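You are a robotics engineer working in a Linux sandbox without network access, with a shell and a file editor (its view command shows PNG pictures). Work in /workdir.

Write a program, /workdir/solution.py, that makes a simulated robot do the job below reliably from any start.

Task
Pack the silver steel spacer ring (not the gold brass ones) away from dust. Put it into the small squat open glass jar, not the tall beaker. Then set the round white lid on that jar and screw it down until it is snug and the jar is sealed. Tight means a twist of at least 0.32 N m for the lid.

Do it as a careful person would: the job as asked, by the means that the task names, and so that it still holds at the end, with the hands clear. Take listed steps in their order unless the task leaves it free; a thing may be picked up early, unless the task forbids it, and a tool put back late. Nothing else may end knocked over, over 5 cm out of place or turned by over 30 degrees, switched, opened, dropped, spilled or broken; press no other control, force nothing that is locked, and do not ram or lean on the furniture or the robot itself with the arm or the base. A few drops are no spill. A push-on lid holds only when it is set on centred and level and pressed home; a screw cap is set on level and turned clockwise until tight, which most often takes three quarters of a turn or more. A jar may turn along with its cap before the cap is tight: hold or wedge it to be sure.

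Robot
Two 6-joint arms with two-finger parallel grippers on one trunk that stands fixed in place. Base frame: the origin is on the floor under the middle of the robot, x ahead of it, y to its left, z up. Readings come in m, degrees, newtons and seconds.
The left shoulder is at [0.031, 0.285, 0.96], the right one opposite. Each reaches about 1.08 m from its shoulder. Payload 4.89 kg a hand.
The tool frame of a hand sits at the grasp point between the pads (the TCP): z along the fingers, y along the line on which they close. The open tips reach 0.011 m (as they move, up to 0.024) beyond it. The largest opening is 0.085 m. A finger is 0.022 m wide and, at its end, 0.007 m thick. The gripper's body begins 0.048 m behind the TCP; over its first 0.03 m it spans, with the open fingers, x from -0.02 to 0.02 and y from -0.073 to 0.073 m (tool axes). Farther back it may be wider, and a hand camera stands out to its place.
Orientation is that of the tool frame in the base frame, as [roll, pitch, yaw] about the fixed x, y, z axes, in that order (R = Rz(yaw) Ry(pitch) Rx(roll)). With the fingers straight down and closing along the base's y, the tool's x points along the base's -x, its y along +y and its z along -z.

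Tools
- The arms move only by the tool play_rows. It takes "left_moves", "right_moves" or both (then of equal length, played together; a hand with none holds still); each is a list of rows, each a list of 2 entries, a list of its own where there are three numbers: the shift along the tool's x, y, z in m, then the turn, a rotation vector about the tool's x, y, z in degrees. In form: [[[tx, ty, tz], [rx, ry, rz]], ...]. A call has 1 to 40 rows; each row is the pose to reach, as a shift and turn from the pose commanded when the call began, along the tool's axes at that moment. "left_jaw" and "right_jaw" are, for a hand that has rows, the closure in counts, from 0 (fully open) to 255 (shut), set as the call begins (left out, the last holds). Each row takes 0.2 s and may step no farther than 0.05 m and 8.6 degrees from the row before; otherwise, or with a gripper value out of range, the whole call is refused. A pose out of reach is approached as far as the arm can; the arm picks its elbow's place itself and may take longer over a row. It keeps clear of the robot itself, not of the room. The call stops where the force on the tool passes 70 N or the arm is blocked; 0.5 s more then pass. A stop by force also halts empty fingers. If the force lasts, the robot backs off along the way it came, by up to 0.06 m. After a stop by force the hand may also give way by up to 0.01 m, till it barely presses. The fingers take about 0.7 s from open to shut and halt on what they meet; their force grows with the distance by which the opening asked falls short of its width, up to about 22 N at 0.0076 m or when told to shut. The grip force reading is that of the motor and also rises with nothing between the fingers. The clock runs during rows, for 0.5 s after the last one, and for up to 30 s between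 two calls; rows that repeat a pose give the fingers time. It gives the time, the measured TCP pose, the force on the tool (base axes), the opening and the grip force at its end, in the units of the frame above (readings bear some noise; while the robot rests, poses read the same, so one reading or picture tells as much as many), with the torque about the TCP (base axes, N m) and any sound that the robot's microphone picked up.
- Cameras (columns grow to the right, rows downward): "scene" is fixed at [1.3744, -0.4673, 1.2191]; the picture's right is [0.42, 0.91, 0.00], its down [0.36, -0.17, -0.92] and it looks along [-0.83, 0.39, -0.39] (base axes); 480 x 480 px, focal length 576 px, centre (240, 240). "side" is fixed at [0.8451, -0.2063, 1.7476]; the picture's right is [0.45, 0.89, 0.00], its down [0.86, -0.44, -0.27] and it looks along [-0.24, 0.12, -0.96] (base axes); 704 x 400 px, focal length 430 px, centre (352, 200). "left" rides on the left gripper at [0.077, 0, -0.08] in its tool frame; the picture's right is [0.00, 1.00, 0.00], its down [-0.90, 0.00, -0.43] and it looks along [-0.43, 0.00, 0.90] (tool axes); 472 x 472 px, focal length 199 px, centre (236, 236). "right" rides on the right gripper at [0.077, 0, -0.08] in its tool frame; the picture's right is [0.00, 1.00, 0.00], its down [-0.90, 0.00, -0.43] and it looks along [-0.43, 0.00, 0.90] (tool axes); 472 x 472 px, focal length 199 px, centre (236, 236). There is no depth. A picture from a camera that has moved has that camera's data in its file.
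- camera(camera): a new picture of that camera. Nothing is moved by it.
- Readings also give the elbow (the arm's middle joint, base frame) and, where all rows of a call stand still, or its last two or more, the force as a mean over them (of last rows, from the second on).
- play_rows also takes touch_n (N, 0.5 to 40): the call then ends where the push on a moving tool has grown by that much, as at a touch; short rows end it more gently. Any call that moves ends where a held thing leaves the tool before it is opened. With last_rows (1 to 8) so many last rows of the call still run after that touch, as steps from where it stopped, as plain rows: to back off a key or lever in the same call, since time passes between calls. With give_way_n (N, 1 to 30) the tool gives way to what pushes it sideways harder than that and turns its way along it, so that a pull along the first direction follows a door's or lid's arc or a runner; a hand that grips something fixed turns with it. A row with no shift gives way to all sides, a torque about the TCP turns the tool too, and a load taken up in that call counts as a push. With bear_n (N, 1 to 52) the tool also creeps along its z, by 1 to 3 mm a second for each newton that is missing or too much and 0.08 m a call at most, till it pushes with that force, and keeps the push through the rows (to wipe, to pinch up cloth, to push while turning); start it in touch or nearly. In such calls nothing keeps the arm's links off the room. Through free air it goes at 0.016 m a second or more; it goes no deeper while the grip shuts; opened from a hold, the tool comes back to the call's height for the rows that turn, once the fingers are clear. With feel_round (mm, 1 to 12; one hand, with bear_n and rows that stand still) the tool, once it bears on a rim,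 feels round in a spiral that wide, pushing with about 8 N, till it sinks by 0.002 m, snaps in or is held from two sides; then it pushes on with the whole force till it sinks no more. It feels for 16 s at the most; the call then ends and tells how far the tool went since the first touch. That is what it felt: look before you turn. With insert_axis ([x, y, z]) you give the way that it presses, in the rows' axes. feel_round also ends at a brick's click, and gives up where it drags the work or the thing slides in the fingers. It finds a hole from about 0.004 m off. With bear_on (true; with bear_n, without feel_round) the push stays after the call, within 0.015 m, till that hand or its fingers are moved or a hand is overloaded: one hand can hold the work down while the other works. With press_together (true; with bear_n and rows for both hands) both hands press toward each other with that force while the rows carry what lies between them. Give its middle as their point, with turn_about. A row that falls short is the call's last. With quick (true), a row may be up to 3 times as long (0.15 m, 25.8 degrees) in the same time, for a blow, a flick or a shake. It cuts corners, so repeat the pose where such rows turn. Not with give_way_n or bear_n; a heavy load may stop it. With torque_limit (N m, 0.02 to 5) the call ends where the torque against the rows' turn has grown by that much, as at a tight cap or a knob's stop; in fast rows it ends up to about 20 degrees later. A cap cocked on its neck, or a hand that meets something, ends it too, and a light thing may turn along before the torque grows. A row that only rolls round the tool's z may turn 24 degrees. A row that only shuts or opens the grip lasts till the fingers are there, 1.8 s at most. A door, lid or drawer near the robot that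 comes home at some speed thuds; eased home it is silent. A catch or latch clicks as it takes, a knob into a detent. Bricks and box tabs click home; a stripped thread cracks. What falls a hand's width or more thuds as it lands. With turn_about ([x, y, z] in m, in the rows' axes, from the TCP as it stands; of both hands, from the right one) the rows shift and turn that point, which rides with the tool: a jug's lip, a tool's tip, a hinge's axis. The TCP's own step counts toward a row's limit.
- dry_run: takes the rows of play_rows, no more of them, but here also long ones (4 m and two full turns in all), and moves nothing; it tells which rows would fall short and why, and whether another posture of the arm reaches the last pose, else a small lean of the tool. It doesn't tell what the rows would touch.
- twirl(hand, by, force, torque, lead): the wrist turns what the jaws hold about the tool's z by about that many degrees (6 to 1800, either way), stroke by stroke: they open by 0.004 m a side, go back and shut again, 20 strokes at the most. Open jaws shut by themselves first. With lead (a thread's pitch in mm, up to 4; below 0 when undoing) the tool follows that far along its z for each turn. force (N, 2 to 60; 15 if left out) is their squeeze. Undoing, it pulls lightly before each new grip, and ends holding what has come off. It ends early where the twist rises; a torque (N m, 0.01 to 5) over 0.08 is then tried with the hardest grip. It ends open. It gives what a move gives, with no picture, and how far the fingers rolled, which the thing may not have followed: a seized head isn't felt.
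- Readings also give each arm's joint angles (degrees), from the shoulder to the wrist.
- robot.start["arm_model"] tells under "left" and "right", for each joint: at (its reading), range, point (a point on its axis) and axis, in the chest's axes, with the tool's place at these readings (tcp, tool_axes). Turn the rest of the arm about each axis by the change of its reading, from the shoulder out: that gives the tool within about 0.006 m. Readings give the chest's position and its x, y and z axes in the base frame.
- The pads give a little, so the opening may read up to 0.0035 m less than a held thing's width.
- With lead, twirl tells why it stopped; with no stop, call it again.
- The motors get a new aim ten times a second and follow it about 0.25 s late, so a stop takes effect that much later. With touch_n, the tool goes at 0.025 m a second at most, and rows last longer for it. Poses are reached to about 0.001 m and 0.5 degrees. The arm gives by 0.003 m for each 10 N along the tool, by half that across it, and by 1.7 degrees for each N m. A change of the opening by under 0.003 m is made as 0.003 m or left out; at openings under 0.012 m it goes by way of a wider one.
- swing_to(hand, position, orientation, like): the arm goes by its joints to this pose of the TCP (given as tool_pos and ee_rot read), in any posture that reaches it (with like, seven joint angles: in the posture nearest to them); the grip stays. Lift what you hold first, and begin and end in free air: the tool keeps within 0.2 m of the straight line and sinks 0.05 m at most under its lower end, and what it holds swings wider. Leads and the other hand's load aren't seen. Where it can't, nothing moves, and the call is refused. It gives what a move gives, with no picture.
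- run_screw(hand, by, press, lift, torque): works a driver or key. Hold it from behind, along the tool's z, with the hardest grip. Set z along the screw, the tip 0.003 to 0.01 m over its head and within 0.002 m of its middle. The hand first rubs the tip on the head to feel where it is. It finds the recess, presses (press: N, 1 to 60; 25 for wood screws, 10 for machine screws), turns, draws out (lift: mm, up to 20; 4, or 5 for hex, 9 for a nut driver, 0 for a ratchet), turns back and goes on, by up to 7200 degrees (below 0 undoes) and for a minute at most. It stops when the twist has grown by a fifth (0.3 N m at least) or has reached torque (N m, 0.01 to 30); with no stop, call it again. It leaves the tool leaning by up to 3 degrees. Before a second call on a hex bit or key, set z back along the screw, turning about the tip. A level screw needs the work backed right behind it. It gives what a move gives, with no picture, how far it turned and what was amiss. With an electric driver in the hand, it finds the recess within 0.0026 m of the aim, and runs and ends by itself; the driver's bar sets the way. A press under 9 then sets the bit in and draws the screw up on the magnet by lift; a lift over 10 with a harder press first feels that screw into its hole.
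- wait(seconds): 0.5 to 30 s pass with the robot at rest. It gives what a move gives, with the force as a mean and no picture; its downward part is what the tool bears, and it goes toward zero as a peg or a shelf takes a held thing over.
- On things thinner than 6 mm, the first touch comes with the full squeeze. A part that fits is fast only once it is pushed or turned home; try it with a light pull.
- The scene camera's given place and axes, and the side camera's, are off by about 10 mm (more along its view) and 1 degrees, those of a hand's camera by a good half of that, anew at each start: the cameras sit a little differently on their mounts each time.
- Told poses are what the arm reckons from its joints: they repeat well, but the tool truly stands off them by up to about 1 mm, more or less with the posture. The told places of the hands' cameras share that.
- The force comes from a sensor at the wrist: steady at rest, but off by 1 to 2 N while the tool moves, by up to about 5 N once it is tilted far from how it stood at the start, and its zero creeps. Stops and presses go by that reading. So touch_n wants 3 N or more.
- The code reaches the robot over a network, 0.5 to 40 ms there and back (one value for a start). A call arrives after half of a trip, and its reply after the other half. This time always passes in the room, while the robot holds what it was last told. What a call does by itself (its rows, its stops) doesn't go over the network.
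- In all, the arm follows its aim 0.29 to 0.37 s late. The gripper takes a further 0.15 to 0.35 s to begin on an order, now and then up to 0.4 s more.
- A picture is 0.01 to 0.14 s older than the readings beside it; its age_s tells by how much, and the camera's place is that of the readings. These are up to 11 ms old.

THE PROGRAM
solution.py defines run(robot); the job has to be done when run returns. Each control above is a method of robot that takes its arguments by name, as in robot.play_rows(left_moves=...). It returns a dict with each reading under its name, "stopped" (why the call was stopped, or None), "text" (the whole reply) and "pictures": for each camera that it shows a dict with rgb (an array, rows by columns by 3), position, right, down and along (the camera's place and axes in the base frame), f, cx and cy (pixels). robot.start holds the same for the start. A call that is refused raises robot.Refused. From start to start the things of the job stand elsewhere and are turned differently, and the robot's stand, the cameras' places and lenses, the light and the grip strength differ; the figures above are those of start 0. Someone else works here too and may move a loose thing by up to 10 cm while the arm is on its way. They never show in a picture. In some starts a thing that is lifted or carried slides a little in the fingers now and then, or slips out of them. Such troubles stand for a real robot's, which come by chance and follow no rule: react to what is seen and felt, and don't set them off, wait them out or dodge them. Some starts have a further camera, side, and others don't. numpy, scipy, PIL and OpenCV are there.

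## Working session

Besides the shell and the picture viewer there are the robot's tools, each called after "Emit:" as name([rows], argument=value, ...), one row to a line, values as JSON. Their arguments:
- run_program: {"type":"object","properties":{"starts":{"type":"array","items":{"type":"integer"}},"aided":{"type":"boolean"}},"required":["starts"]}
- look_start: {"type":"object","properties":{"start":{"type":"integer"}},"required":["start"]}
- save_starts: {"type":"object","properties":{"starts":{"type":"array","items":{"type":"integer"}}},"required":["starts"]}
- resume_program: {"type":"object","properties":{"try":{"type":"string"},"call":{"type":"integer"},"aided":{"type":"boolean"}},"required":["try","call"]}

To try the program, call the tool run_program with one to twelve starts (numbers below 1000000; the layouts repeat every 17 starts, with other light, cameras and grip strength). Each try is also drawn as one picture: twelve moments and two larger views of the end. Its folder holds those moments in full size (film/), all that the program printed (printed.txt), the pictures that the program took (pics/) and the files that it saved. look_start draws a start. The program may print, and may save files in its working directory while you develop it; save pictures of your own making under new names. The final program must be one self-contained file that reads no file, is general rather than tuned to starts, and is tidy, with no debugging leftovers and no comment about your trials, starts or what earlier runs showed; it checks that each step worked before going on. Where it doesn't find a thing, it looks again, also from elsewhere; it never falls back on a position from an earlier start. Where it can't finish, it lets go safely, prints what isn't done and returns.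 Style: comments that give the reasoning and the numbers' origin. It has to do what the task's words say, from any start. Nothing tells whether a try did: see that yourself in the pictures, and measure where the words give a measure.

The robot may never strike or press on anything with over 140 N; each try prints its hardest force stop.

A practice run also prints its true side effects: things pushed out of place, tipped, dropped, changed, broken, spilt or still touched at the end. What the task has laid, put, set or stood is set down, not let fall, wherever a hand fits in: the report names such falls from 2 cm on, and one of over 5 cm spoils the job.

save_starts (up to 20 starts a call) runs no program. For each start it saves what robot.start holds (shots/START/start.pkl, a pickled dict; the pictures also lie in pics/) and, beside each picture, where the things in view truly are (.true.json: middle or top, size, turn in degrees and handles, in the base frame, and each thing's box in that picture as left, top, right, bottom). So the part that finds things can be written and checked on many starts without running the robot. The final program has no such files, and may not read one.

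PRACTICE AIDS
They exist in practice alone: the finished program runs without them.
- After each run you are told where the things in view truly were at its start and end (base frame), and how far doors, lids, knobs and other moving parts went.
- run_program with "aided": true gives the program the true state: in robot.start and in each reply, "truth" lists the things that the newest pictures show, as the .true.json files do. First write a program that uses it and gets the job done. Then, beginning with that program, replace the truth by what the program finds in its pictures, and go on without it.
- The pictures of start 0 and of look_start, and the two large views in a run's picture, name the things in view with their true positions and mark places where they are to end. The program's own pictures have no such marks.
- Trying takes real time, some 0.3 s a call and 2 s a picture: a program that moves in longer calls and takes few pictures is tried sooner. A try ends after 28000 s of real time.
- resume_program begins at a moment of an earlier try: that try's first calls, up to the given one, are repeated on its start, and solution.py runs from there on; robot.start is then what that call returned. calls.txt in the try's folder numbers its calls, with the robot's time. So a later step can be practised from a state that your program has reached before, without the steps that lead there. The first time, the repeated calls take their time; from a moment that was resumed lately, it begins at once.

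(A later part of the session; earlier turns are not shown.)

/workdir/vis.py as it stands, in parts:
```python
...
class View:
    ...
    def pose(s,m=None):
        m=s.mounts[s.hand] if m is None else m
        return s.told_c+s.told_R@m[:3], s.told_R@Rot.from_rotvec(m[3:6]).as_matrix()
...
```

Emit:
run_program(starts=[0,1,5,8], aided=true)

```text
start 0: the program ran to its end; ended at 437 s after 220 calls; force stops 0; side effects: none; picture: runs/015_start0/film.png
truly, at the start (base frame, m): steel spacer middle [0.814, -0.4, 0.765], turned 159.0 degrees; crystal jar middle [0.73, 0.132, 0.786], turned -114.0 degrees
truly, at the end (base frame, m): steel spacer middle [0.732, 0.129, 0.769], turned 175.0 degrees; crystal jar middle [0.731, 0.129, 0.786], turned -127.0 degrees
truly, parts that move: waveplate lever turns from 0 (shut) to 46 (open) degrees: -0 at the start, -0 to -0 on the way, -0 at the end; upper mirror knob turns from 0 (shut) to 120 (open) degrees: 0 at the start, 0 to 0 on the way, 0 at the end; lower mirror knob turns from 0 (shut) to 120 (open) degrees: 0 at the start, 0 to 0 on the way, 0 at the end; filter wheel turns from 0 (shut) to 270 (open) degrees: 0 at the start, 0 to 0 on the way, 0 at the end; beam shutter slides from 0 (shut) to 25 (open) mm: 0 at the start, 0 to 0 on the way, 0 at the end
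Once more: the fingers did not come down beside the lid
The spacer is in the jar; the lid was turned 278 degrees, to 0.57 N m.

start 1: the program ran to its end; ended at 292 s after 155 calls; force stops 0; side effects: none; picture: runs/015_start1/film.png
truly, at the start (base frame, m): steel spacer middle [0.81, 0.083, 0.765], turned 175.0 degrees; crystal jar middle [0.895, 0.172, 0.786], turned -150.0 degrees; upper mirror knob middle [1.067, -0.182, 0.862], turned to 0.0 degrees (shut 0.0, open 120.0); lid middle [0.95, -0.02, 0.766], turned -90.0 degrees
truly, at the end (base frame, m): steel spacer middle [0.893, 0.173, 0.769], turned 154.0 degrees; crystal jar middle [0.895, 0.173, 0.786], turned -150.0 degrees
truly, parts that move: upper mirror knob turns from 0 (shut) to 120 (open) degrees: 0 at the start, 0 to 0 on the way, 0 at the end; lower mirror knob turns from 0 (shut) to 120 (open) degrees: 0 at the start, 0 to 0 on the way, 0 at the end
Traceback (most recent call last):
  File "solution.py", line 1338, in run
    try: _run(_Rob(robot))
         ~~~~^^^^^^^^^^^^^
  File "solution.py", line 1245, in run
    job.insist(steps[0][1])
    ~~~~~~~~~~^^^^^^^^^^^^^
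  File "solution.py", line 1326, in _insist
    return _in(s,step)
  File "solution.py", line 1222, in insist
    return step()
  File "solution.py", line 1282, in new
    try: r=old(s,*a,**k)
           ~~~^^^^^^^^^^
  File "solution.py", line 1169, in seal
    grip = self.sight(holder, grip, CAPPED, flipped=True)
  File "solution.py", line 1282, in new
    try: r=old(s,*a,**k)
           ~~~^^^^^^^^^^
  File "solution.py", line 852, in sight
    self.travel(arm, above(pose, 0.08) if eye is None else eye, flipped)
    ~~~~~~~~~~~^^^^^^^^^^^^^^^^^^^^^^^^^^^^^^^^^^^^^^^^^^^^^^^^^^^^^^^^^
  File "solution.py", line 1282, in new
    try: r=old(s,*a,**k)
           ~~~^^^^^^^^^^
  File "solution.py", line 715, in travel
    self.fold(arm, target, flipped)
    ~~~~~~~~~^^^^^^^^^^^^^^^^^^^^^^
  File "solution.py", line 1282, in new
    try: r=old(s,*a,**k)
           ~~~^^^^^^^^^^
  File "solution.py", line 694, in fold
    arm.swing(close_in(pose) if flipped else rest, flipped)
    ~~~~~~~~~^^^^^^^^^^^^^^^^^^^^^^^^^^^^^^^^^^^^^^^^^^^^^^
  File "solution.py", line 592, in swing
    hand=self.name, position=list(pose[:3]), like=list(np.insert(self.posture(pose, flipped)[0], 2, 0)),
                                                                 ~~~~~~~~~~~~~~~~~~~~~~~~~~~^^^
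TypeError: 'NoneType' object is not subscriptable

start 5: the program ran to its end; ended at 521 s after 278 calls; force stops 0; side effects: none; picture: runs/015_start5/film.png
truly, at the start (base frame, m): steel spacer middle [0.588, -0.1, 0.765], turned -19.0 degrees; crystal jar middle [0.246, 0.15, 0.786], turned 131.0 degrees; lid middle [0.535, 0.585, 0.943], turned -90.0 degrees; upper mirror knob middle [0.517, -0.032, 0.862], turned to 0.0 degrees (shut 0.0, open 120.0); lower mirror knob middle [0.541, -0.008, 0.828], turned to 0.0 degrees (shut 0.0, open 120.0); lab beaker middle [0.535, 0.49, 0.807], turned -90.0 degrees; waveplate lever middle [0.564, -0.229, 0.854], turned to -0.0 degrees (shut 0.0, open 46.0); deionised water bottle middle [0.535, 0.585, 0.854], turned -90.0 degrees; thumbscrew middle [0.508, 0.333, 0.775], turned -90.0 degrees; medium optical post middle [0.6, 0.07, 0.79], turned -90.0 degrees; sensor dust cap middle [0.771, -0.051, 0.845], turned -90.0 degrees; thumbscrew middle [0.532, 0.31, 0.775], turned -90.0 degrees; acrylic cleaner dish middle [0.621, 0.463, 0.772], turned -90.0 degrees; wiping sponge middle [0.61, 0.335, 0.776]; screw tray middle [0.52, 0.3, 0.771], turned -90.0 degrees; thumbscrew middle [0.508, 0.287, 0.775], turned -90.0 degrees
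truly, at the end (base frame, m): steel spacer middle [0.614, -0.05, 0.765], turned -27.0 degrees; crystal jar middle [0.246, 0.15, 0.786], turned 131.0 degrees; lid middle [0.535, 0.585, 0.943], turned -90.0 degrees; beam shutter middle [0.56, -0.492, 0.865], slid to 0.0 (shut 0.0, open 0.025); filter wheel middle [0.584, -0.418, 0.845], turned to 0.0 degrees (shut 0.0, open 270.0); lab beaker middle [0.535, 0.49, 0.807], turned -90.0 degrees; deionised water bottle middle [0.535, 0.585, 0.854], turned -90.0 degrees; waveplate lever middle [0.564, -0.229, 0.854], turned to -0.0 degrees (shut 0.0, open 46.0); thumbscrew middle [0.508, 0.333, 0.775], turned -90.0 degrees; hex key middle [0.485, -0.34, 0.762], turned -90.0 degrees; thumbscrew middle [0.532, 0.31, 0.775], turned -90.0 degrees; thumbscrew middle [0.508, 0.287, 0.775], turned -90.0 degrees; screw tray middle [0.52, 0.3, 0.771], turned -90.0 degrees; beam block on its post middle [0.72, -0.41, 0.825], turned 0.0 degrees; wiping sponge middle [0.61, 0.335, 0.776]; acrylic cleaner dish middle [0.621, 0.463, 0.772], turned -90.0 degrees
truly, parts that move: upper mirror knob turns from 0 (shut) to 120 (open) degrees: 0 at the start, 0 to 0 on the way, 0 at the end; lower mirror knob turns from 0 (shut) to 120 (open) degrees: 0 at the start, 0 to 0 on the way, 0 at the end; waveplate lever turns from 0 (shut) to 46 (open) degrees: -0 at the start, -0 to -0 on the way, -0 at the end; vent valve knob turns from 0 (shut) to 90 (open) degrees: 0 at the start, 0 to 0 on the way, 0 at the end; meter power button slides from 0 (shut) to 4 (open) mm: -0 at the start, -0 to -0 on the way, -0 at the end; beam shutter slides from 0 (shut) to 25 (open) mm: 0 at the start, 0 to 0 on the way, 0 at the end; filter wheel turns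 from 0 (shut) to 270 (open) degrees: 0 at the start, 0 to 0 on the way, 0 at the end; curing start button slides from 0 (shut) to 4 (open) mm: -0 at the start, -0 to -0 on the way, -0 at the end
Once more: the left arm stopped short (stopped in row 6 (left hand): the held thing left the tool; the commanded pose is now the measured one)
Once more: the jaws missed the steel spacer
Once more: the fingers did not come down beside the steel spacer
Once more: the fingers did not come down beside the steel spacer
Once more: the steel spacer has been moved
Stopped: five attempts failed. Not done: putting the spacer in the jar, setting the lid on, screwing the lid tight.

start 8: the program ran to its end; ended at 783 s after 454 calls; force stops 0; side effects: crystal jar tipped; crystal jar was pushed out of place; picture: runs/015_start8/film.png
truly, at the start (base frame, m): steel spacer middle [0.961, 0.631, 0.765], turned -15.0 degrees; crystal jar middle [0.594, 0.59, 0.786], turned 158.0 degrees
truly, at the end (base frame, m): steel spacer middle [0.851, 0.114, 0.016], turned -83.0 degrees; crystal jar middle [0.842, 0.118, 0.025], turned 66.0 degrees
truly, parts that move: upper mirror knob turns from 0 (shut) to 120 (open) degrees: 0 at the start, 0 to 0 on the way, 0 at the end; lower mirror knob turns from 0 (shut) to 120 (open) degrees: 0 at the start, 0 to 0 on the way, 0 at the end; waveplate lever turns from 0 (shut) to 46 (open) degrees: -0 at the start, -0 to -0 on the way, -0 at the end; filter wheel turns from 0 (shut) to 270 (open) degrees: 0 at the start, 0 to 0 on the way, 0 at the end; beam shutter slides from 0 (shut) to 25 (open) mm: 0 at the start, 0 to 0 on the way, 0 at the end; curing start button slides from 0 (shut) to 4 (open)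 mm: -0 at the start, -0 to -0 on the way, -0 at the end; pump button slides from 0 (shut) to 4 (open) mm: -0 at the start, -0 to -0 on the way, -0 at the end; pump line valve knob turns from 0 (shut) to 90 (open) degrees: 0 at the start, 0 to 0 on the way, 0 at the end
Once more: the jaws missed the steel spacer
Once more: the left arm stopped short (stopped in row 18 (left hand): the held thing left the tool; the commanded pose is now the measured one)
Stopped: the jar with its lid was not found. Not done: screwing the lid tight.
```

```bash
cd /workdir && cat > lg.sh <<'EOF'
#!/bin/bash
# lg.sh run from to
awk -v a=$2 -v b=${3:-99999} '$1>=a && $1<=b' runs/$1/dev.txt | grep -v -e calibrate -e 'views_from' -e ' 0.42 \[' -e ' 0.55 \[' | sed -e 's/np.float64//g' -e 's/array//g' -e 's/  */ /g' -e 's/; the commanded pose.*//' -e 's/the force on the tool changed by as much as was asked/TOUCH/' -e 's/stopped in row/row/' -e 's/ cpu 0\..$//' -e "s/'touch_n': /t/" | cut -c1-${W:-200}
EOF
chmod +x lg.sh; ./lg.sh 015_start0 195
```

```text
 196.9 play r 17 {t4} [0.7309 0.1317 0.837 ] [179.9, -0.1, -149.5] F [0.0, -0.4, 0.4] Tz -0.01 w 0.0244 21.8 ["row 12 (right hand): TOUCH
 196.9 = feel_down 0.0010992361441706233
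 198.1 play r 3 {} [0.7308 0.1319 0.8378] [179.9, -0.1, -149.5] F [0.0, 0.1, -0.7] Tz 0.0 w 0.0244 22.4 
 198.1 > release right 0.05
 199.4 play r 1 {'right_jaw': 147} [0.7307 0.132 0.8379] [-179.7, 0.1, -149.5] F [0.4, 0.2, -0.1] Tz 0.01 w 0.0364 0.0 
 201.2 play r 6 {} [0.7307 0.132 0.8876] [-179.7, 0.1, -149.5] F [0.5, -0.1, -0.2] Tz 0.0 w 0.0364 0.0 
 201.2 see steel spacer 1 0.014 [('0.80', 'ERR 0.0 0.7')]
 201.2 > let_go
 201.2 > cover
 201.2 > scan [ 0.8984 -0.0707]
 203.0 play r 1 {'right_jaw': 0} [0.7307 0.132 0.8875] [-179.7, 0.1, -149.5] F [0.5, -0.3, -0.2] Tz 0.0 w 0.0848 0.1 
 203.0 > travel right [ 0.861 -0.0863 0.99 162.6243 -6.4279 7.6604]
 208.9 play r 26 {} [ 0.8614 -0.0867 0.9891] [-173.5, -7.3, -18.2] F [0.6, -0.2, 0.0] Tz 0.02 w 0.0848 0.0 
 228.3 see lid 9 0.03 [('0.56', 'ERR 0.5 0.2')]
 228.3 = plan_carry ('right', ([ 0.8992, -0.0701, 0.7864, 13.6252, 0. , -10. ]), (0.0747))
 228.3 > pick right lid [ 0.8992 -0.0701 0.7864 13.6252 0. -10. ]
 238.4 play r 1 {'right_jaw': 90} [ 0.8611 -0.0859 0.9903] [173.6, -7.6, 62.8] F [0.5, -0.4, -0.2] Tz 0.02 w 0.0548 0.0 
 238.4 > travel right [ 0.9444 -0.0592 0.8214 13.6252 0. -10. ] False
 244.9 play r 29 {} [ 0.944 -0.0589 0.8213] [179.9, 10.2, -166.3] F [1.0, -0.7, -0.1] Tz 0.03 w 0.0548 0.1 
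 244.9 see lid 1 0.008 [('0.38', 'ERR 1.2 -0.1')]
 246.6 play r 5 {} [ 0.897 -0.0714 0.8216] [179.9, 10.2, -166.3] F [0.7, -0.4, 0.1] Tz 0.02 w 0.0548 0.1 
 246.6 = sight ('lid', ([ 0.9 , -0.0704, 0.7864, 13.6252, 0. , -10. ]), 'cer [0.731 0.132 0.769] y-172 t0 jar [0.73 0.132 0.786] y-114 t0 lid [ 0.9 -0.07 0.766] y-90 t0')
 248.6 play r 7 {t5} [ 0.8996 -0.0704 0.8015] [-179.7, 9.9, -166.2] F [0.4, -0.2, 0.2] Tz 0.01 w 0.0548 0.1 
 250.5 play r 6 {t5} [ 0.9 -0.0705 0.7854] [179.6, 9.8, -166.3] F [0.7, 0.3, 0.4] Tz 0.0 w 0.0548 0.0 
 252.9 play r 9 {t4} [ 0.9002 -0.0705 0.7816] [-179.9, 9.8, -166.6] F [0.1, -0.8, 4.1] Tz 0.04 w 0.0552 0.2 
 252.9 = feel_down None
 252.9 > forget lid [ 0.9012 -0.0701]
 252.9 ! pick Hitch('the fingers did not come down beside the lid')
 252.9 ! cover Hitch('the fingers did not come down beside the lid')
 252.9 > let_go
 255.2 play r 8 {} [ 0.8834 -0.0735 0.8873] [-179.8, 10.0, -166.6] F [0.7, -0.9, -0.4] Tz 0.03 w 0.0548 0.0 
 255.2 > cover
 255.2 > scan [ 0.9012 -0.0701]
 256.7 play r 1 {'right_jaw': 0} [ 0.8835 -0.0735 0.8873] [-179.8, 10.0, -166.6] F [0.6, -0.6, -0.3] Tz 0.01 w 0.0848 0.0 
 256.7 > travel right [ 0.8638 -0.0857 0.99 -117.4115 6.4279 7.6604]
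 262.7 play r 27 {} [ 0.8643 -0.0862 0.9901] [173.4, -7.5, 63.3] F [0.8, -0.3, 0.1] Tz 0.02 w 0.0848 0.0 
 282.1 see lid 9 0.03 [('0.57', 'ERR 0.4 0.1')]
 282.1 = plan_carry ('right', ([ 0.8991, -0.0702, 0.7864, 13.6236, 0. , -10. ]), (0.0717))
 282.1 > pick right lid [ 0.8991 -0.0702 0.7864 13.6236 0. -10. ]
 292.6 play r 1 {'right_jaw': 90} [ 0.8638 -0.086 0.9899] [-173.6, -7.6, -17.6] F [0.3, -0.6, -0.2] Tz 0.02 w 0.0548 0.1 
 292.6 > travel right [ 0.9442 -0.0592 0.8214 13.6236 0. -10. ] False
 299.5 play r 31 {} [ 0.9444 -0.0582 0.8219] [-179.7, 10.1, -166.2] F [0.7, -0.5, -0.2] Tz 0.02 w 0.0548 0.2 
 299.5 see lid 1 0.008 [('0.34', 'ERR 1.6 -0.0')]
 301.2 play r 5 {} [ 0.8973 -0.0719 0.821 ] [179.6, 10.0, -166.3] F [1.4, -0.6, -0.4] Tz 0.03 w 0.0548 0.1 
 301.2 = sight ('lid', ([ 0.9003, -0.0704, 0.7864, 13.6236, 0. , -10. ]), 'cer [0.731 0.132 0.769] y-172 t0 jar [0.73 0.132 0.786] y-114 t0 lid [ 0.9 -0.07 0.766] y-90 t0')
 303.0 play r 6 {t5} [ 0.8999 -0.0702 0.8018] [-179.7, 10.1, -166.7] F [0.7, -0.7, 0.0] Tz 0.04 w 0.0548 0.0 
 304.8 play r 6 {t5} [ 0.9003 -0.07 0.7856] [-179.7, 10.1, -166.2] F [1.1, -0.5, -0.1] Tz 0.01 w 0.0548 0.0 
 307.1 play r 9 {t4} [ 0.9005 -0.0703 0.7817] [179.7, 10.0, -166.3] F [0.5, -0.5, 0.8] Tz 0.02 w 0.0552 0.1 ["row 8 (right hand): TOUCH
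 307.1 = feel_down 0.0003382119366764913
 307.1 = felt_at (((0.7603058274245299),), (0.7602))
 308.7 play r 4 {} [ 0.9003 -0.0702 0.7867] [179.6, 10.0, -166.3] F [0.8, -0.7, -0.6] Tz 0.03 w 0.0548 0.0 
 310.8 play r 1 {'right_jaw': 255} [ 0.9003 -0.0703 0.7866] [180.0, 10.0, -166.3] F [0.6, -0.7, 0.1] Tz 0.02 w 0.0436 21.7 
 313.0 play r 8 {} [ 0.8891 -0.0731 0.866 ] [180.0, 10.0, -166.3] F [0.7, -0.5, -0.3] Tz 0.01 w 0.0436 21.3 
 313.0 > travel right [ 0.7916 0.1683 0.8681 30.4803 0. -10. ] False
 316.7 play r 15 {} [0.7917 0.1686 0.8683] [180.0, 10.0, -149.6] F [0.9, -0.9, -0.3] Tz 0.03 w 0.0436 21.3 
 316.7 see jar 1 0.008 [('0.73', 'ERR 1.1 0.2')]
 318.6 play r 6 {} [0.7273 0.13 0.8683] [180.0, 10.0, -149.6] F [0.8, -0.7, 0.1] Tz 0.04 w 0.0436 21.5 
 318.6 = sight ('jar', ([ 0.73 , 0.1315, 0.8331, 30.4803, 0. , -10. ]), 'cer [0.731 0.132 0.769] y-172 t0 jar [0.73 0.132 0.786] y-114 t0 lid [0.727 0.13 0.848] y-73 t0')
 320.7 play r 7 {t5} [0.7302 0.1312 0.848 ] [180.0, 10.0, -149.6] F [0.5, -0.3, 0.1] Tz 0.03 w 0.0436 21.2 
 322.1 play r 4 {t5} [0.729 0.1314 0.8426] [180.0, 10.0, -149.6] F [1.0, -0.8, -0.3] Tz 0.04 w 0.0436 22.2 
 325.5 play r 19 {t4} [0.7304 0.1318 0.8331] [180.0, 10.0, -149.6] F [0.7, -0.2, 0.2] Tz 0.03 w 0.0436 21.9 ["row 14 (right hand): TOUCH
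 325.5 = feel_down 0.0
 325.5 = seat True
 325.5 > release right 0.06
 326.7 play r 1 {'right_jaw': 90} [0.7304 0.1318 0.8331] [180.0, 10.0, -149.1] F [0.4, 0.0, 0.4] Tz 0.0 w 0.0556 0.1 
 328.6 play r 6 {} [0.7231 0.128 0.893 ] [180.0, 10.0, -149.1] F [0.8, -0.4, 0.0] Tz 0.01 w 0.0552 0.1 
 330.0 play r 1 {'right_jaw': 0} [0.7229 0.1273 0.893 ] [180.0, 10.0, -149.1] F [0.9, -0.6, 0.0] Tz 0.02 w 0.0852 0.0 
 330.0 > travel right [ 0.7916 0.1678 0.8681 30.4803 0. -10. ] False
 333.8 play r 15 {} [0.7922 0.168 0.868 ] [-180.0, 10.2, -149.6] F [0.6, -0.7, 0.1] Tz 0.03 w 0.0852 0.1 
 333.8 see jar with its lid 1 0.008 [('0.51', 'ERR 2.2 -0.2')]
 335.6 play r 6 {} [0.7278 0.1289 0.8686] [179.9, 9.7, -149.6] F [0.5, -0.4, 0.0] Tz 0.02 w 0.0852 0.1 
 335.6 = sight ('jar with its lid', ([ 0.731 , 0.1311, 0.8331, 30.4803, 0. , -10. ]), 'cer [0.731 0.132 0.769] y-172 t0 jar [0.73 0.132 0.786] y-113 t0 lid [0.73 0.132 0.813] y-73 t0')
 335.6 > let_go
 335.6 > seal
 335.6 = plan_sealing ('right', (([ 0.7227, 0.124 , 0.7857, 219.3872, 0. , 70. ]), ([ 0.7227, 0.124 , 0.7857, 219.3872, 0. , 70. ]), ([ 0.7322, 0.1318, 0.8316, -105.6128, 0. , 0. ])))
 337.0 play r 1 {'right_jaw': 0} [0.7278 0.129 0.8685] [179.9, 9.7, -149.6] F [0.8, -0.5, -0.3] Tz 0.03 w 0.0852 0.1 
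 337.0 > travel right [ 0.7227 0.124 0.8657 219.3872 0. 70. ] True
 337.0 > fold right [ 0.7227 0.124 0.8657 219.3872 0. 70. ] True
 344.2 play r 33 {} [ 0.4784 -0.4189 1.0903] [-180.0, 0.2, 180.0] F [0.6, 0.2, -0.3] Tz 0.0 w 0.0852 0.1 
 348.2 swin r 0 {} [ 0.5084 -0.052 1.09 ] [179.5, -70.2, 39.9] F [4.0, -4.1, 0.3] Tz 0.77 w 0.0852 0.1 
 352.8 play r 20 {} [0.7217 0.1237 0.8646] [-179.2, -69.9, 38.7] F [4.1, -4.2, 0.0] Tz 0.79 w 0.0852 0.0 
 352.8 see jar with its lid 1 0.008 [('0.61', 'ERR 2.6 -0.7')]
 354.1 play r 3 {} [0.7228 0.1242 0.8657] [179.5, -70.1, 39.9] F [4.1, -4.0, -0.1] Tz 0.76 w 0.0852 0.2 
 354.1 = sight ('jar with its lid', ([ 0.7232, 0.1235, 0.7857, 219.3872, 0. , 70. ]), 'cer [0.731 0.132 0.769] y-172 t0 jar [0.73 0.132 0.786] y-113 t0 lid [0.73 0.132 0.813] y-73 t0')
 358.6 play r 19 {t6} [0.7232 0.1231 0.7856] [179.5, -70.1, 39.9] F [4.3, -4.1, 0.0] Tz 0.79 w 0.0852 0.0 
 360.8 play r 1 {'right_jaw': 255} [0.7231 0.1231 0.7858] [179.9, -69.9, 39.5] F [4.5, -3.7, 0.0] Tz 0.78 w 0.0516 21.2 
 360.8 > shift_jar right [ 0.7227 0.124 0.7857 219.3872 0. 70. ]
 361.6 play l 1 {'left_jaw': 0} [0.4806 0.4205 1.0891] [-180.0, 0.0, 179.7] F [-0.2, 0.0, -0.3] Tz 0.0 w 0.0852 0.0 
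 361.6 > travel left [ 0.7328 0.131 0.8666 -105.6128 0. 0. ] False
 367.2 play l 24 {} [0.7327 0.131 0.8666] [179.9, -0.1, 74.5] F [0.0, 0.2, 0.4] Tz -0.01 w 0.0852 0.1 
 367.2 see jar with its lid 1 0.008 [('0.53', 'ERR -0.7 -0.3')]
 368.5 play l 3 {} [0.7322 0.1298 0.8667] [179.9, -0.1, 74.5] F [0.0, 0.5, 0.2] Tz -0.01 w 0.0852 0.1 
 368.5 = sight ('jar with its lid', ([ 0.7313, 0.1297, 0.8316, -105.6128, 0. , 0. ]), 'cer [0.732 0.13 0.77 ] y-173 t0 jar [0.731 0.13 0.787] y-115 t0 lid [0.731 0.13 0.813] y-74 t0')
 369.9 play l 1 {'left_jaw': 90} [0.7314 0.1303 0.8665] [179.9, -0.1, 74.5] F [0.0, 0.6, 0.0] Tz -0.02 w 0.0552 0.0 
 372.4 play l 9 {t5} [0.7311 0.1293 0.8321] [-179.5, 0.4, 74.5] F [-0.1, 0.3, -0.1] Tz 0.0 w 0.0552 0.0 
 374.4 play l 1 {'left_jaw': 255} [0.7312 0.1292 0.8322] [-179.6, 0.4, 74.3] F [0.5, 0.0, 0.0] Tz -0.01 w 0.0436 21.7 
 379.2 play l 13 {'torque_limit': 0.12} [0.7309 0.1299 0.8313] [-180.0, 0.3, 4.5] F [-1.2, 1.7, -0.1] Tz 0.01 w 0.0436 21.7 
 380.5 play l 1 {'left_jaw': 90} [0.7317 0.1295 0.8316] [-180.0, 0.3, 4.5] F [-0.2, 0.3, -0.5] Tz -0.01 w 0.0548 0.1 
 383.3 play l 11 {} [0.7315 0.1295 0.8305] [179.9, 0.3, 74.0] F [-0.6, 0.2, -0.3] Tz -0.01 w 0.0548 0.1 
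 385.2 play l 1 {'left_jaw': 255} [0.7317 0.1293 0.8307] [179.8, 0.3, 74.0] F [-0.8, 0.7, 2.5] Tz -0.01 w 0.0436 21.7 
 388.8 play l 13 {'torque_limit': 0.12} [0.731 0.1297 0.83 ] [179.9, 0.2, 4.6] F [0.1, 1.1, 3.0] Tz 0.03 w 0.0436 22.0 
 390.1 play l 1 {'left_jaw': 90} [0.7308 0.1297 0.8295] [179.9, 0.2, 4.6] F [-0.4, 0.0, 0.1] Tz -0.03 w 0.0552 0.1 
 392.9 play l 11 {} [0.731 0.1296 0.8296] [179.8, 0.2, 74.1] F [-0.2, -0.1, 0.5] Tz 0.0 w 0.0552 0.0 
 395.0 play l 1 {'left_jaw': 255} [0.7314 0.1295 0.8298] [179.7, 0.2, 74.1] F [0.4, -0.1, 0.3] Tz 0.0 w 0.0436 21.2 
 398.2 play l 13 {'torque_limit': 0.12} [0.7313 0.1297 0.829 ] [179.9, 0.1, 5.0] F [-1.6, 1.5, 0.2] Tz 0.02 w 0.0436 22.0 
 399.4 play l 1 {'left_jaw': 90} [0.7313 0.1297 0.829 ] [179.9, 0.1, 4.5] F [-0.6, 0.2, 0.0] Tz -0.02 w 0.0548 0.0 
 402.3 play l 11 {} [0.7312 0.1297 0.8289] [179.6, -0.1, 74.6] F [-0.4, -0.1, 0.1] Tz -0.02 w 0.0548 0.0 
 404.4 play l 1 {'left_jaw': 255} [0.7314 0.1297 0.8291] [179.6, -0.1, 74.6] F [-0.4, -0.1, -0.1] Tz -0.02 w 0.0436 21.6 
 406.9 play l 13 {'torque_limit': 0.12} [0.7314 0.1295 0.8287] [179.7, -0.4, 35.2] F [0.0, 0.3, 0.0] Tz -0.23 w 0.0436 21.5 ['row 9 (left hand): the torque grew by the amount asked
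 408.0 play l 2 {'torque_limit': 0.5} [0.7315 0.1296 0.8287] [179.7, -0.3, 32.4] F [-0.5, 0.2, 0.3] Tz 0.23 w 0.0436 21.2 
 409.0 play l 2 {'torque_limit': 0.5} [0.7316 0.1296 0.8286] [179.7, -0.3, 28.2] F [0.2, 0.3, -0.2] Tz 0.32 w 0.0436 21.6 
 410.1 play l 2 {'torque_limit': 0.5} [0.7316 0.1296 0.8286] [179.7, -0.3, 24.2] F [0.0, 0.0, -0.2] Tz 0.42 w 0.0436 21.8 
 411.1 play l 2 {'torque_limit': 0.5} [0.7316 0.1296 0.8285] [179.7, -0.3, 20.7] F [0.3, -0.2, -0.2] Tz 0.45 w 0.0436 22.3 
 412.1 play l 2 {'torque_limit': 0.5} [0.7312 0.1293 0.8285] [179.7, -0.1, 16.6] F [-1.4, -0.3, -0.1] Tz 0.44 w 0.0436 21.5 
 413.2 play l 2 {'torque_limit': 0.5} [0.7307 0.1294 0.8286] [179.6, 0.1, 12.4] F [-2.4, -2.8, 0.4] Tz 0.29 w 0.0436 21.9 
 414.2 play l 2 {'torque_limit': 0.5} [0.7311 0.1297 0.8285] [179.7, -0.2, 8.5] F [-1.3, -0.8, -0.1] Tz 0.45 w 0.0436 21.9 
 415.3 play l 2 {'torque_limit': 0.5} [0.7311 0.1299 0.8284] [179.6, -0.2, 4.6] F [-1.6, -1.8, 0.2] Tz 0.57 w 0.0436 21.8 
 416.3 play l 1 {'left_jaw': 90} [0.731 0.1298 0.8285] [-179.9, -0.5, 3.6] F [-0.1, 0.1, 0.0] Tz -0.02 w 0.0556 0.1 
 416.3 = screw ((278.2997381944981), 0.57)
 416.3 > let_go
 418.1 play l 6 {} [0.7306 0.1296 0.891 ] [-179.9, -0.5, 3.6] F [-0.3, -0.3, -0.8] Tz -0.01 w 0.0556 0.1 
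 424.9 play l 30 {} [0.4808 0.4203 1.0889] [-179.7, -0.2, -179.8] F [0.4, -0.4, 0.3] Tz -0.04 w 0.0556 0.0 
 424.9 > shift_jar right [ 0.7232 0.1235 0.7857 219.3872 0. 70. ]
 424.9 > release right 0.09
 426.3 play r 1 {'right_jaw': 0} [0.7236 0.1227 0.7858] [-179.7, -70.1, 38.8] F [4.1, -3.8, -0.4] Tz 0.74 w 0.0852 0.0 
 428.6 play r 8 {} [0.7231 0.1235 0.8761] [-179.7, -70.0, 38.8] F [4.1, -4.2, -0.4] Tz 0.79 w 0.0852 0.1 
 428.6 > let_go
 428.6 > fold right [ 0.48 -0.4201 1.0902 0. 0. 0. ] False
 433.3 play r 20 {} [ 0.5092 -0.0528 1.0893] [-179.7, -70.0, 38.8] F [4.3, -4.0, -0.3] Tz 0.79 w 0.0852 0.1 
 437.2 swin r 0 {} [ 0.4806 -0.4201 1.0906] [179.8, 0.1, 179.9] F [0.4, 0.0, -0.8] Tz 0.0 w 0.0852 0.0 
 437.2 END cer [0.732 0.129 0.769] y175 t0 jar [0.731 0.129 0.786] y-127 t0 lid [0.731 0.129 0.81 ] y9 t0 real 757.499116897583 cpu 61.781933788
```

```bash
cd /workdir && W=230 ./lg.sh 015_start5 125 | grep -v -e "jaw': 0" -e '> let_go' -e '! pack' | head -90
```

```text
 140.2 see jar 9 0.03 [('0.27', '0.507 0.060')]
 140.2 > scan [0.2499 0.1504]
 150.7 > travel left [ 0.2499 0.1504 0.9907 -194.8568 0. 0. ]
 154.4 play l 15 {} [0.2511 0.1522 0.9919] [-180.0, 0.3, -15.0] F [0.2, -0.5, 0.0] Tz 0.0 w 0.0853 0.1 
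 172.0 see jar 9 0.03 [('0.77', 'ERR 0.6 0.5')]
 172.0 = plan_carry ('left', ([ 0.5881, -0.1008, 0.7868, 74.3969, 0. , 0. ]), (0.0013))
 172.0 > pick left steel spacer [ 0.5881 -0.1008 0.7868 74.3969 0. 0. ]
 181.4 play l 1 {'left_jaw': 147} [0.2499 0.1504 0.9908] [-179.9, -0.1, -94.7] F [0.0, -0.4, 0.1] Tz 0.0 w 0.036 0.1 
 181.4 > travel left [ 0.6016 -0.0526 0.9118 74.3969 0. 0. ] False
 186.9 play l 24 {} [ 0.6015 -0.0533 0.9112] [179.9, 0.4, -105.5] F [-0.3, -0.1, 0.0] Tz 0.01 w 0.036 0.0 
 186.9 see steel spacer 1 0.008 [('0.52', 'ERR 0.4 0.6')]
 188.6 play l 5 {} [ 0.588 -0.0988 0.9117] [-179.8, 0.0, -105.5] F [-0.5, -0.1, 0.2] Tz 0.01 w 0.036 0.1 
 188.6 = sight ('steel spacer', ([ 0.5884, -0.0994, 0.7868, 74.3969, 0. , 0. ]), 'cer [ 0.588 -0.1 0.765] y-19 t0 jar [0.246 0.15 0.786] y131 t0 lid [0.4 0.13 0.766] y-90 t0')
 194.0 play l 24 {t5} [ 0.5881 -0.0997 0.8019] [180.0, -0.1, -105.7] F [-0.2, -0.6, 0.7] Tz 0.03 w 0.036 0.0 
 195.6 play l 5 {t5} [ 0.5891 -0.0992 0.7923] [180.0, -0.1, -105.7] F [0.1, 0.0, 0.5] Tz 0.01 w 0.036 0.0 
 198.6 play l 19 {t4} [ 0.5885 -0.1001 0.7831] [180.0, -0.1, -105.7] F [-0.1, -0.6, 0.7] Tz 0.01 w 0.036 0.0 ["row 12 (left hand): TOUCH
 198.6 = feel_down -0.00010039424223839966
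 198.6 = felt_at (((0.760223076923077),), (0.7602))
 199.9 play l 3 {} [ 0.588 -0.0991 0.7865] [180.0, -0.1, -105.7] F [0.0, -0.2, 0.1] Tz -0.01 w 0.036 0.0 
 201.1 play l 1 {'left_jaw': 255} [ 0.588 -0.0991 0.7865] [180.0, -0.1, -105.7] F [-0.3, -0.4, 0.3] Tz -0.02 w 0.0249 34.0 
 202.6 play l 8 {} [ 0.5882 -0.0986 0.8538] [179.8, 0.2, -105.7] F [-0.2, -0.2, 0.3] Tz 0.01 w 0.0 27.3 ['row 6 (left hand): the held thing left the tool
 202.6 ! pick Hitch('the left arm stopped short (row 6 (left hand): the held thing left the tool
 202.6 > forget steel spacer [ 0.5881 -0.0986 0.8275]
 204.0 play l 1 {'left_jaw': 162} [ 0.5883 -0.0987 0.8537] [179.8, 0.2, -105.7] F [-0.2, -0.1, 0.1] Tz 0.01 w 0.0307 0.0 
 205.6 play l 5 {} [ 0.5881 -0.0984 0.8902] [179.8, 0.2, -105.7] F [-0.1, -0.2, 0.2] Tz -0.02 w 0.0307 0.0 
 205.6 > pack
 205.6 > scan [ 0.5881 -0.0986]
 206.5 > travel right [ 0.5881 -0.0986 0.9902 -108.6713 0. 0. ]
 213.2 play l 30 {} [0.4805 0.4192 1.09 ] [179.9, -0.1, 179.8] F [0.4, -0.7, 0.3] Tz -0.01 w 0.0307 0.2 
 217.6 play r 19 {} [ 0.5875 -0.0983 0.9905] [-179.8, -0.1, 71.5] F [-0.6, -0.7, -0.2] Tz 0.0 w 0.0853 0.1 
 235.2 > scan [ 0.558 -0.0869]
 243.2 > travel right [ 0.558 -0.0869 0.9902 173.7817 0. 0. ]
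 245.1 play r 6 {} [ 0.5588 -0.0877 0.9901] [179.9, 0.0, -6.1] F [-1.0, -1.4, 0.2] Tz 0.0 w 0.0853 0.1 
 262.7 see steel spacer 9 0.03 [('0.74', 'ERR 0.2 -0.3')]
 262.7 = plan_carry ('left', ([ 0.5582, -0.0873, 0.7867, -71.5234, 0. , 0. ]), (-0.0011))
 262.7 > pick left steel spacer [ 0.5582 -0.0873 0.7867 -71.5234 0. 0. ]
 272.5 play l 1 {'left_jaw': 147} [0.4805 0.4192 1.0899] [179.9, -0.1, 179.9] F [0.2, -0.1, 0.4] Tz -0.01 w 0.036 0.1 
 272.5 > travel left [ 0.574 -0.1347 0.9117 -71.5234 0. 0. ] False
 276.9 play r 19 {} [ 0.4802 -0.4201 1.0888] [-179.9, 0.1, -179.9] F [-0.5, -0.8, -0.4] Tz 0.0 w 0.0853 0.0 
 283.6 play l 30 {} [ 0.5748 -0.1343 0.913 ] [179.9, 0.3, 108.5] F [0.1, 0.0, 0.2] Tz 0.02 w 0.036 0.2 
 283.6 see steel spacer 1 0.008 [('0.88', 'ERR 0.8 0.7')]
 285.2 play l 5 {} [ 0.5589 -0.0863 0.9121] [180.0, -0.2, 108.5] F [0.3, -0.8, 0.3] Tz 0.01 w 0.036 0.1 
 285.2 = sight ('steel spacer', ([ 0.5588, -0.0863, 0.7867, -71.5234, 0. , 0. ]), 'cer [ 0.558 -0.087 0.765] y-27 t0 jar [0.246 0.15 0.786] y131 t0 lid [0.4 0.13 0.766] y-90 t0')
 290.8 play l 25 {t5} [ 0.5587 -0.0861 0.8014] [180.0, -0.2, 108.5] F [0.4, -0.7, 0.4] Tz 0.02 w 0.036 0.0 
 292.6 play l 6 {t5} [ 0.5587 -0.0865 0.7877] [179.9, 0.3, 108.5] F [0.0, -0.6, 0.3] Tz 0.01 w 0.036 0.0 
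 294.7 play l 10 {t4} [ 0.5586 -0.0869 0.7846] [179.9, 0.5, 108.5] F [0.3, -0.6, 0.4] Tz 0.0 w 0.036 0.1 ["row 7 (left hand): TOUCH
 294.7 = feel_down 0.0015094754621897133
 294.7 = felt_at (((0.761723076923077),), (0.7617))
 296.1 play l 3 {} [ 0.5593 -0.0852 0.788 ] [-179.9, -0.5, 108.5] F [0.1, -0.6, 0.5] Tz -0.02 w 0.036 0.0 
 297.5 play l 1 {'left_jaw': 255} [ 0.5593 -0.0853 0.788 ] [-179.9, -0.5, 108.5] F [0.2, -0.7, 0.2] Tz -0.02 w 0.0 27.7 
 297.5 > forget steel spacer [ 0.5588 -0.0863]
 297.5 ! pick Hitch('the jaws missed the steel spacer')
 298.9 play l 1 {'left_jaw': 162} [ 0.5593 -0.0853 0.788 ] [-179.9, -0.5, 108.5] F [0.3, -0.4, 0.5] Tz -0.02 w 0.0307 0.2 
 301.1 play l 8 {} [ 0.56 -0.0864 0.8921] [-179.9, -0.5, 108.5] F [0.2, -0.4, 0.0] Tz -0.02 w 0.0307 0.1 
 301.1 > pack
 301.1 > scan [ 0.5588 -0.0863]
 302.0 > travel right [ 0.5588 -0.0863 0.9917 -106.2087 0. 0. ]
 308.2 play l 28 {} [0.4804 0.4205 1.091 ] [179.9, -0.3, 179.9] F [0.2, -0.8, 0.2] Tz -0.01 w 0.0307 0.1 
 312.7 play r 19 {} [ 0.559 -0.0863 0.9912] [179.9, 0.0, 73.8] F [-0.6, -0.3, 0.8] Tz 0.0 w 0.0853 0.1 
 330.3 > scan [ 0.6144 -0.0506]
 339.2 > travel right [ 0.6144 -0.0506 0.9917 173.6795 0. 0. ]
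 341.2 play r 7 {} [ 0.6146 -0.0507 0.9909] [-180.0, 0.1, -6.5] F [0.4, 0.3, -0.1] Tz -0.01 w 0.0853 0.1 
 358.8 see steel spacer 9 0.03 [('0.80', 'ERR -0.1 -0.9')]
 358.8 = plan_carry ('left', ([ 0.6171, -0.0499, 0.7905, -161.3763, 0. , -20. ]), (0.014))
 358.8 > pick left steel spacer [ 0.6171 -0.0499 0.7905 -161.3763 0. -20. ]
 367.8 play l 1 {'left_jaw': 147} [0.4804 0.4203 1.091 ] [179.9, -0.3, 179.9] F [0.3, -0.6, 0.4] Tz 0.0 w 0.036 0.0 
 367.8 > travel left [ 0.5839 -0.061 0.9155 -161.3763 0. -20. ] False
 372.7 play r 21 {} [ 0.4823 -0.4209 1.0931] [-180.0, -0.3, -179.9] F [-0.2, -0.8, -0.3] Tz 0.0 w 0.0853 0.0 
 379.3 play l 30 {} [ 0.5851 -0.0613 0.9174] [179.7, 20.0, 18.8] F [0.6, -0.4, 1.0] Tz 0.01 w 0.036 0.1 
 379.3 see steel spacer 1 0.008 [('0.61', 'ERR 0.8 0.1')]
 381.2 play l 6 {} [ 0.6561 -0.0368 0.9154] [179.7, 20.0, 18.3] F [0.5, -0.4, 1.0] Tz -0.02 w 0.036 0.0 
 381.2 = sight ('steel spacer', ([ 0.618 , -0.0489, 0.7905, -161.3763, 0. , -20. ]), 'cer [ 0.614 -0.05 0.765] y-27 t0 jar [0.246 0.15 0.786] y131 t0 lid [0.4 0.13 0.766] y-90 t0')
 387.0 play l 26 {t5} [ 0.6182 -0.0479 0.8057] [-179.8, 20.1, 18.5] F [0.4, -0.4, 1.4] Tz 0.0 w 0.036 0.1 
 388.8 play l 6 {t5} [ 0.6177 -0.0486 0.7915] [-179.7, 19.6, 19.0] F [1.0, -0.2, 1.0] Tz -0.01 w 0.036 0.0 
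 391.4 play l 10 {t4} [ 0.6185 -0.0491 0.7855] [179.8, 20.0, 18.3] F [0.8, -0.6, 3.8] Tz 0.0 w 0.036 0.0 
 391.4 = feel_down None
 391.4 > forget steel spacer [ 0.6148 -0.0499]
 391.4 ! pick Hitch('the fingers did not come down beside the steel spacer')
 393.8 play l 9 {} [ 0.6503 -0.0376 0.8906] [179.7, 20.0, 18.3] F [0.3, -0.5, 0.8] Tz -0.01 w 0.036 0.1 
 393.8 > pack
 393.8 > scan [ 0.6148 -0.0499]
 394.7 > travel right [ 0.6148 -0.0499 0.9917 -106.2934 0. 0. ]
 401.5 play l 31 {} [0.4789 0.4188 1.0929] [179.9, -0.3, -179.9] F [0.2, -0.6, 0.1] Tz 0.0 w 0.036 0.1 
 406.4 play r 21 {} [ 0.6144 -0.0498 0.9909] [179.9, -0.1, 73.9] F [-0.8, -0.7, 0.1] Tz 0.01 w 0.0853 0.1 
 424.0 see steel spacer 9 0.03 [('0.81', 'ERR -0.1 -0.9')]
 424.0 = plan_carry ('left', ([ 0.6155, -0.0504, 0.7897, -161.3722, 0. , -10. ]), (0.0112))
 424.0 > pick left steel spacer [ 0.6155 -0.0504 0.7897 -161.3722 0. -10. ]
 434.4 play l 1 {'left_jaw': 147} [0.4792 0.4186 1.0928] [179.9, -0.3, -179.9] F [0.2, -0.4, 0.2] Tz -0.01 w 0.036 0.1 
 434.4 > travel left [ 0.5628 -0.0681 0.9147 -161.3722 0. -10. ] False
 440.3 play r 26 {} [ 0.481 -0.4203 1.0908] [179.9, -0.1, -179.7] F [-0.2, -0.1, -1.2] Tz -0.01 w 0.0853 0.0 
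```

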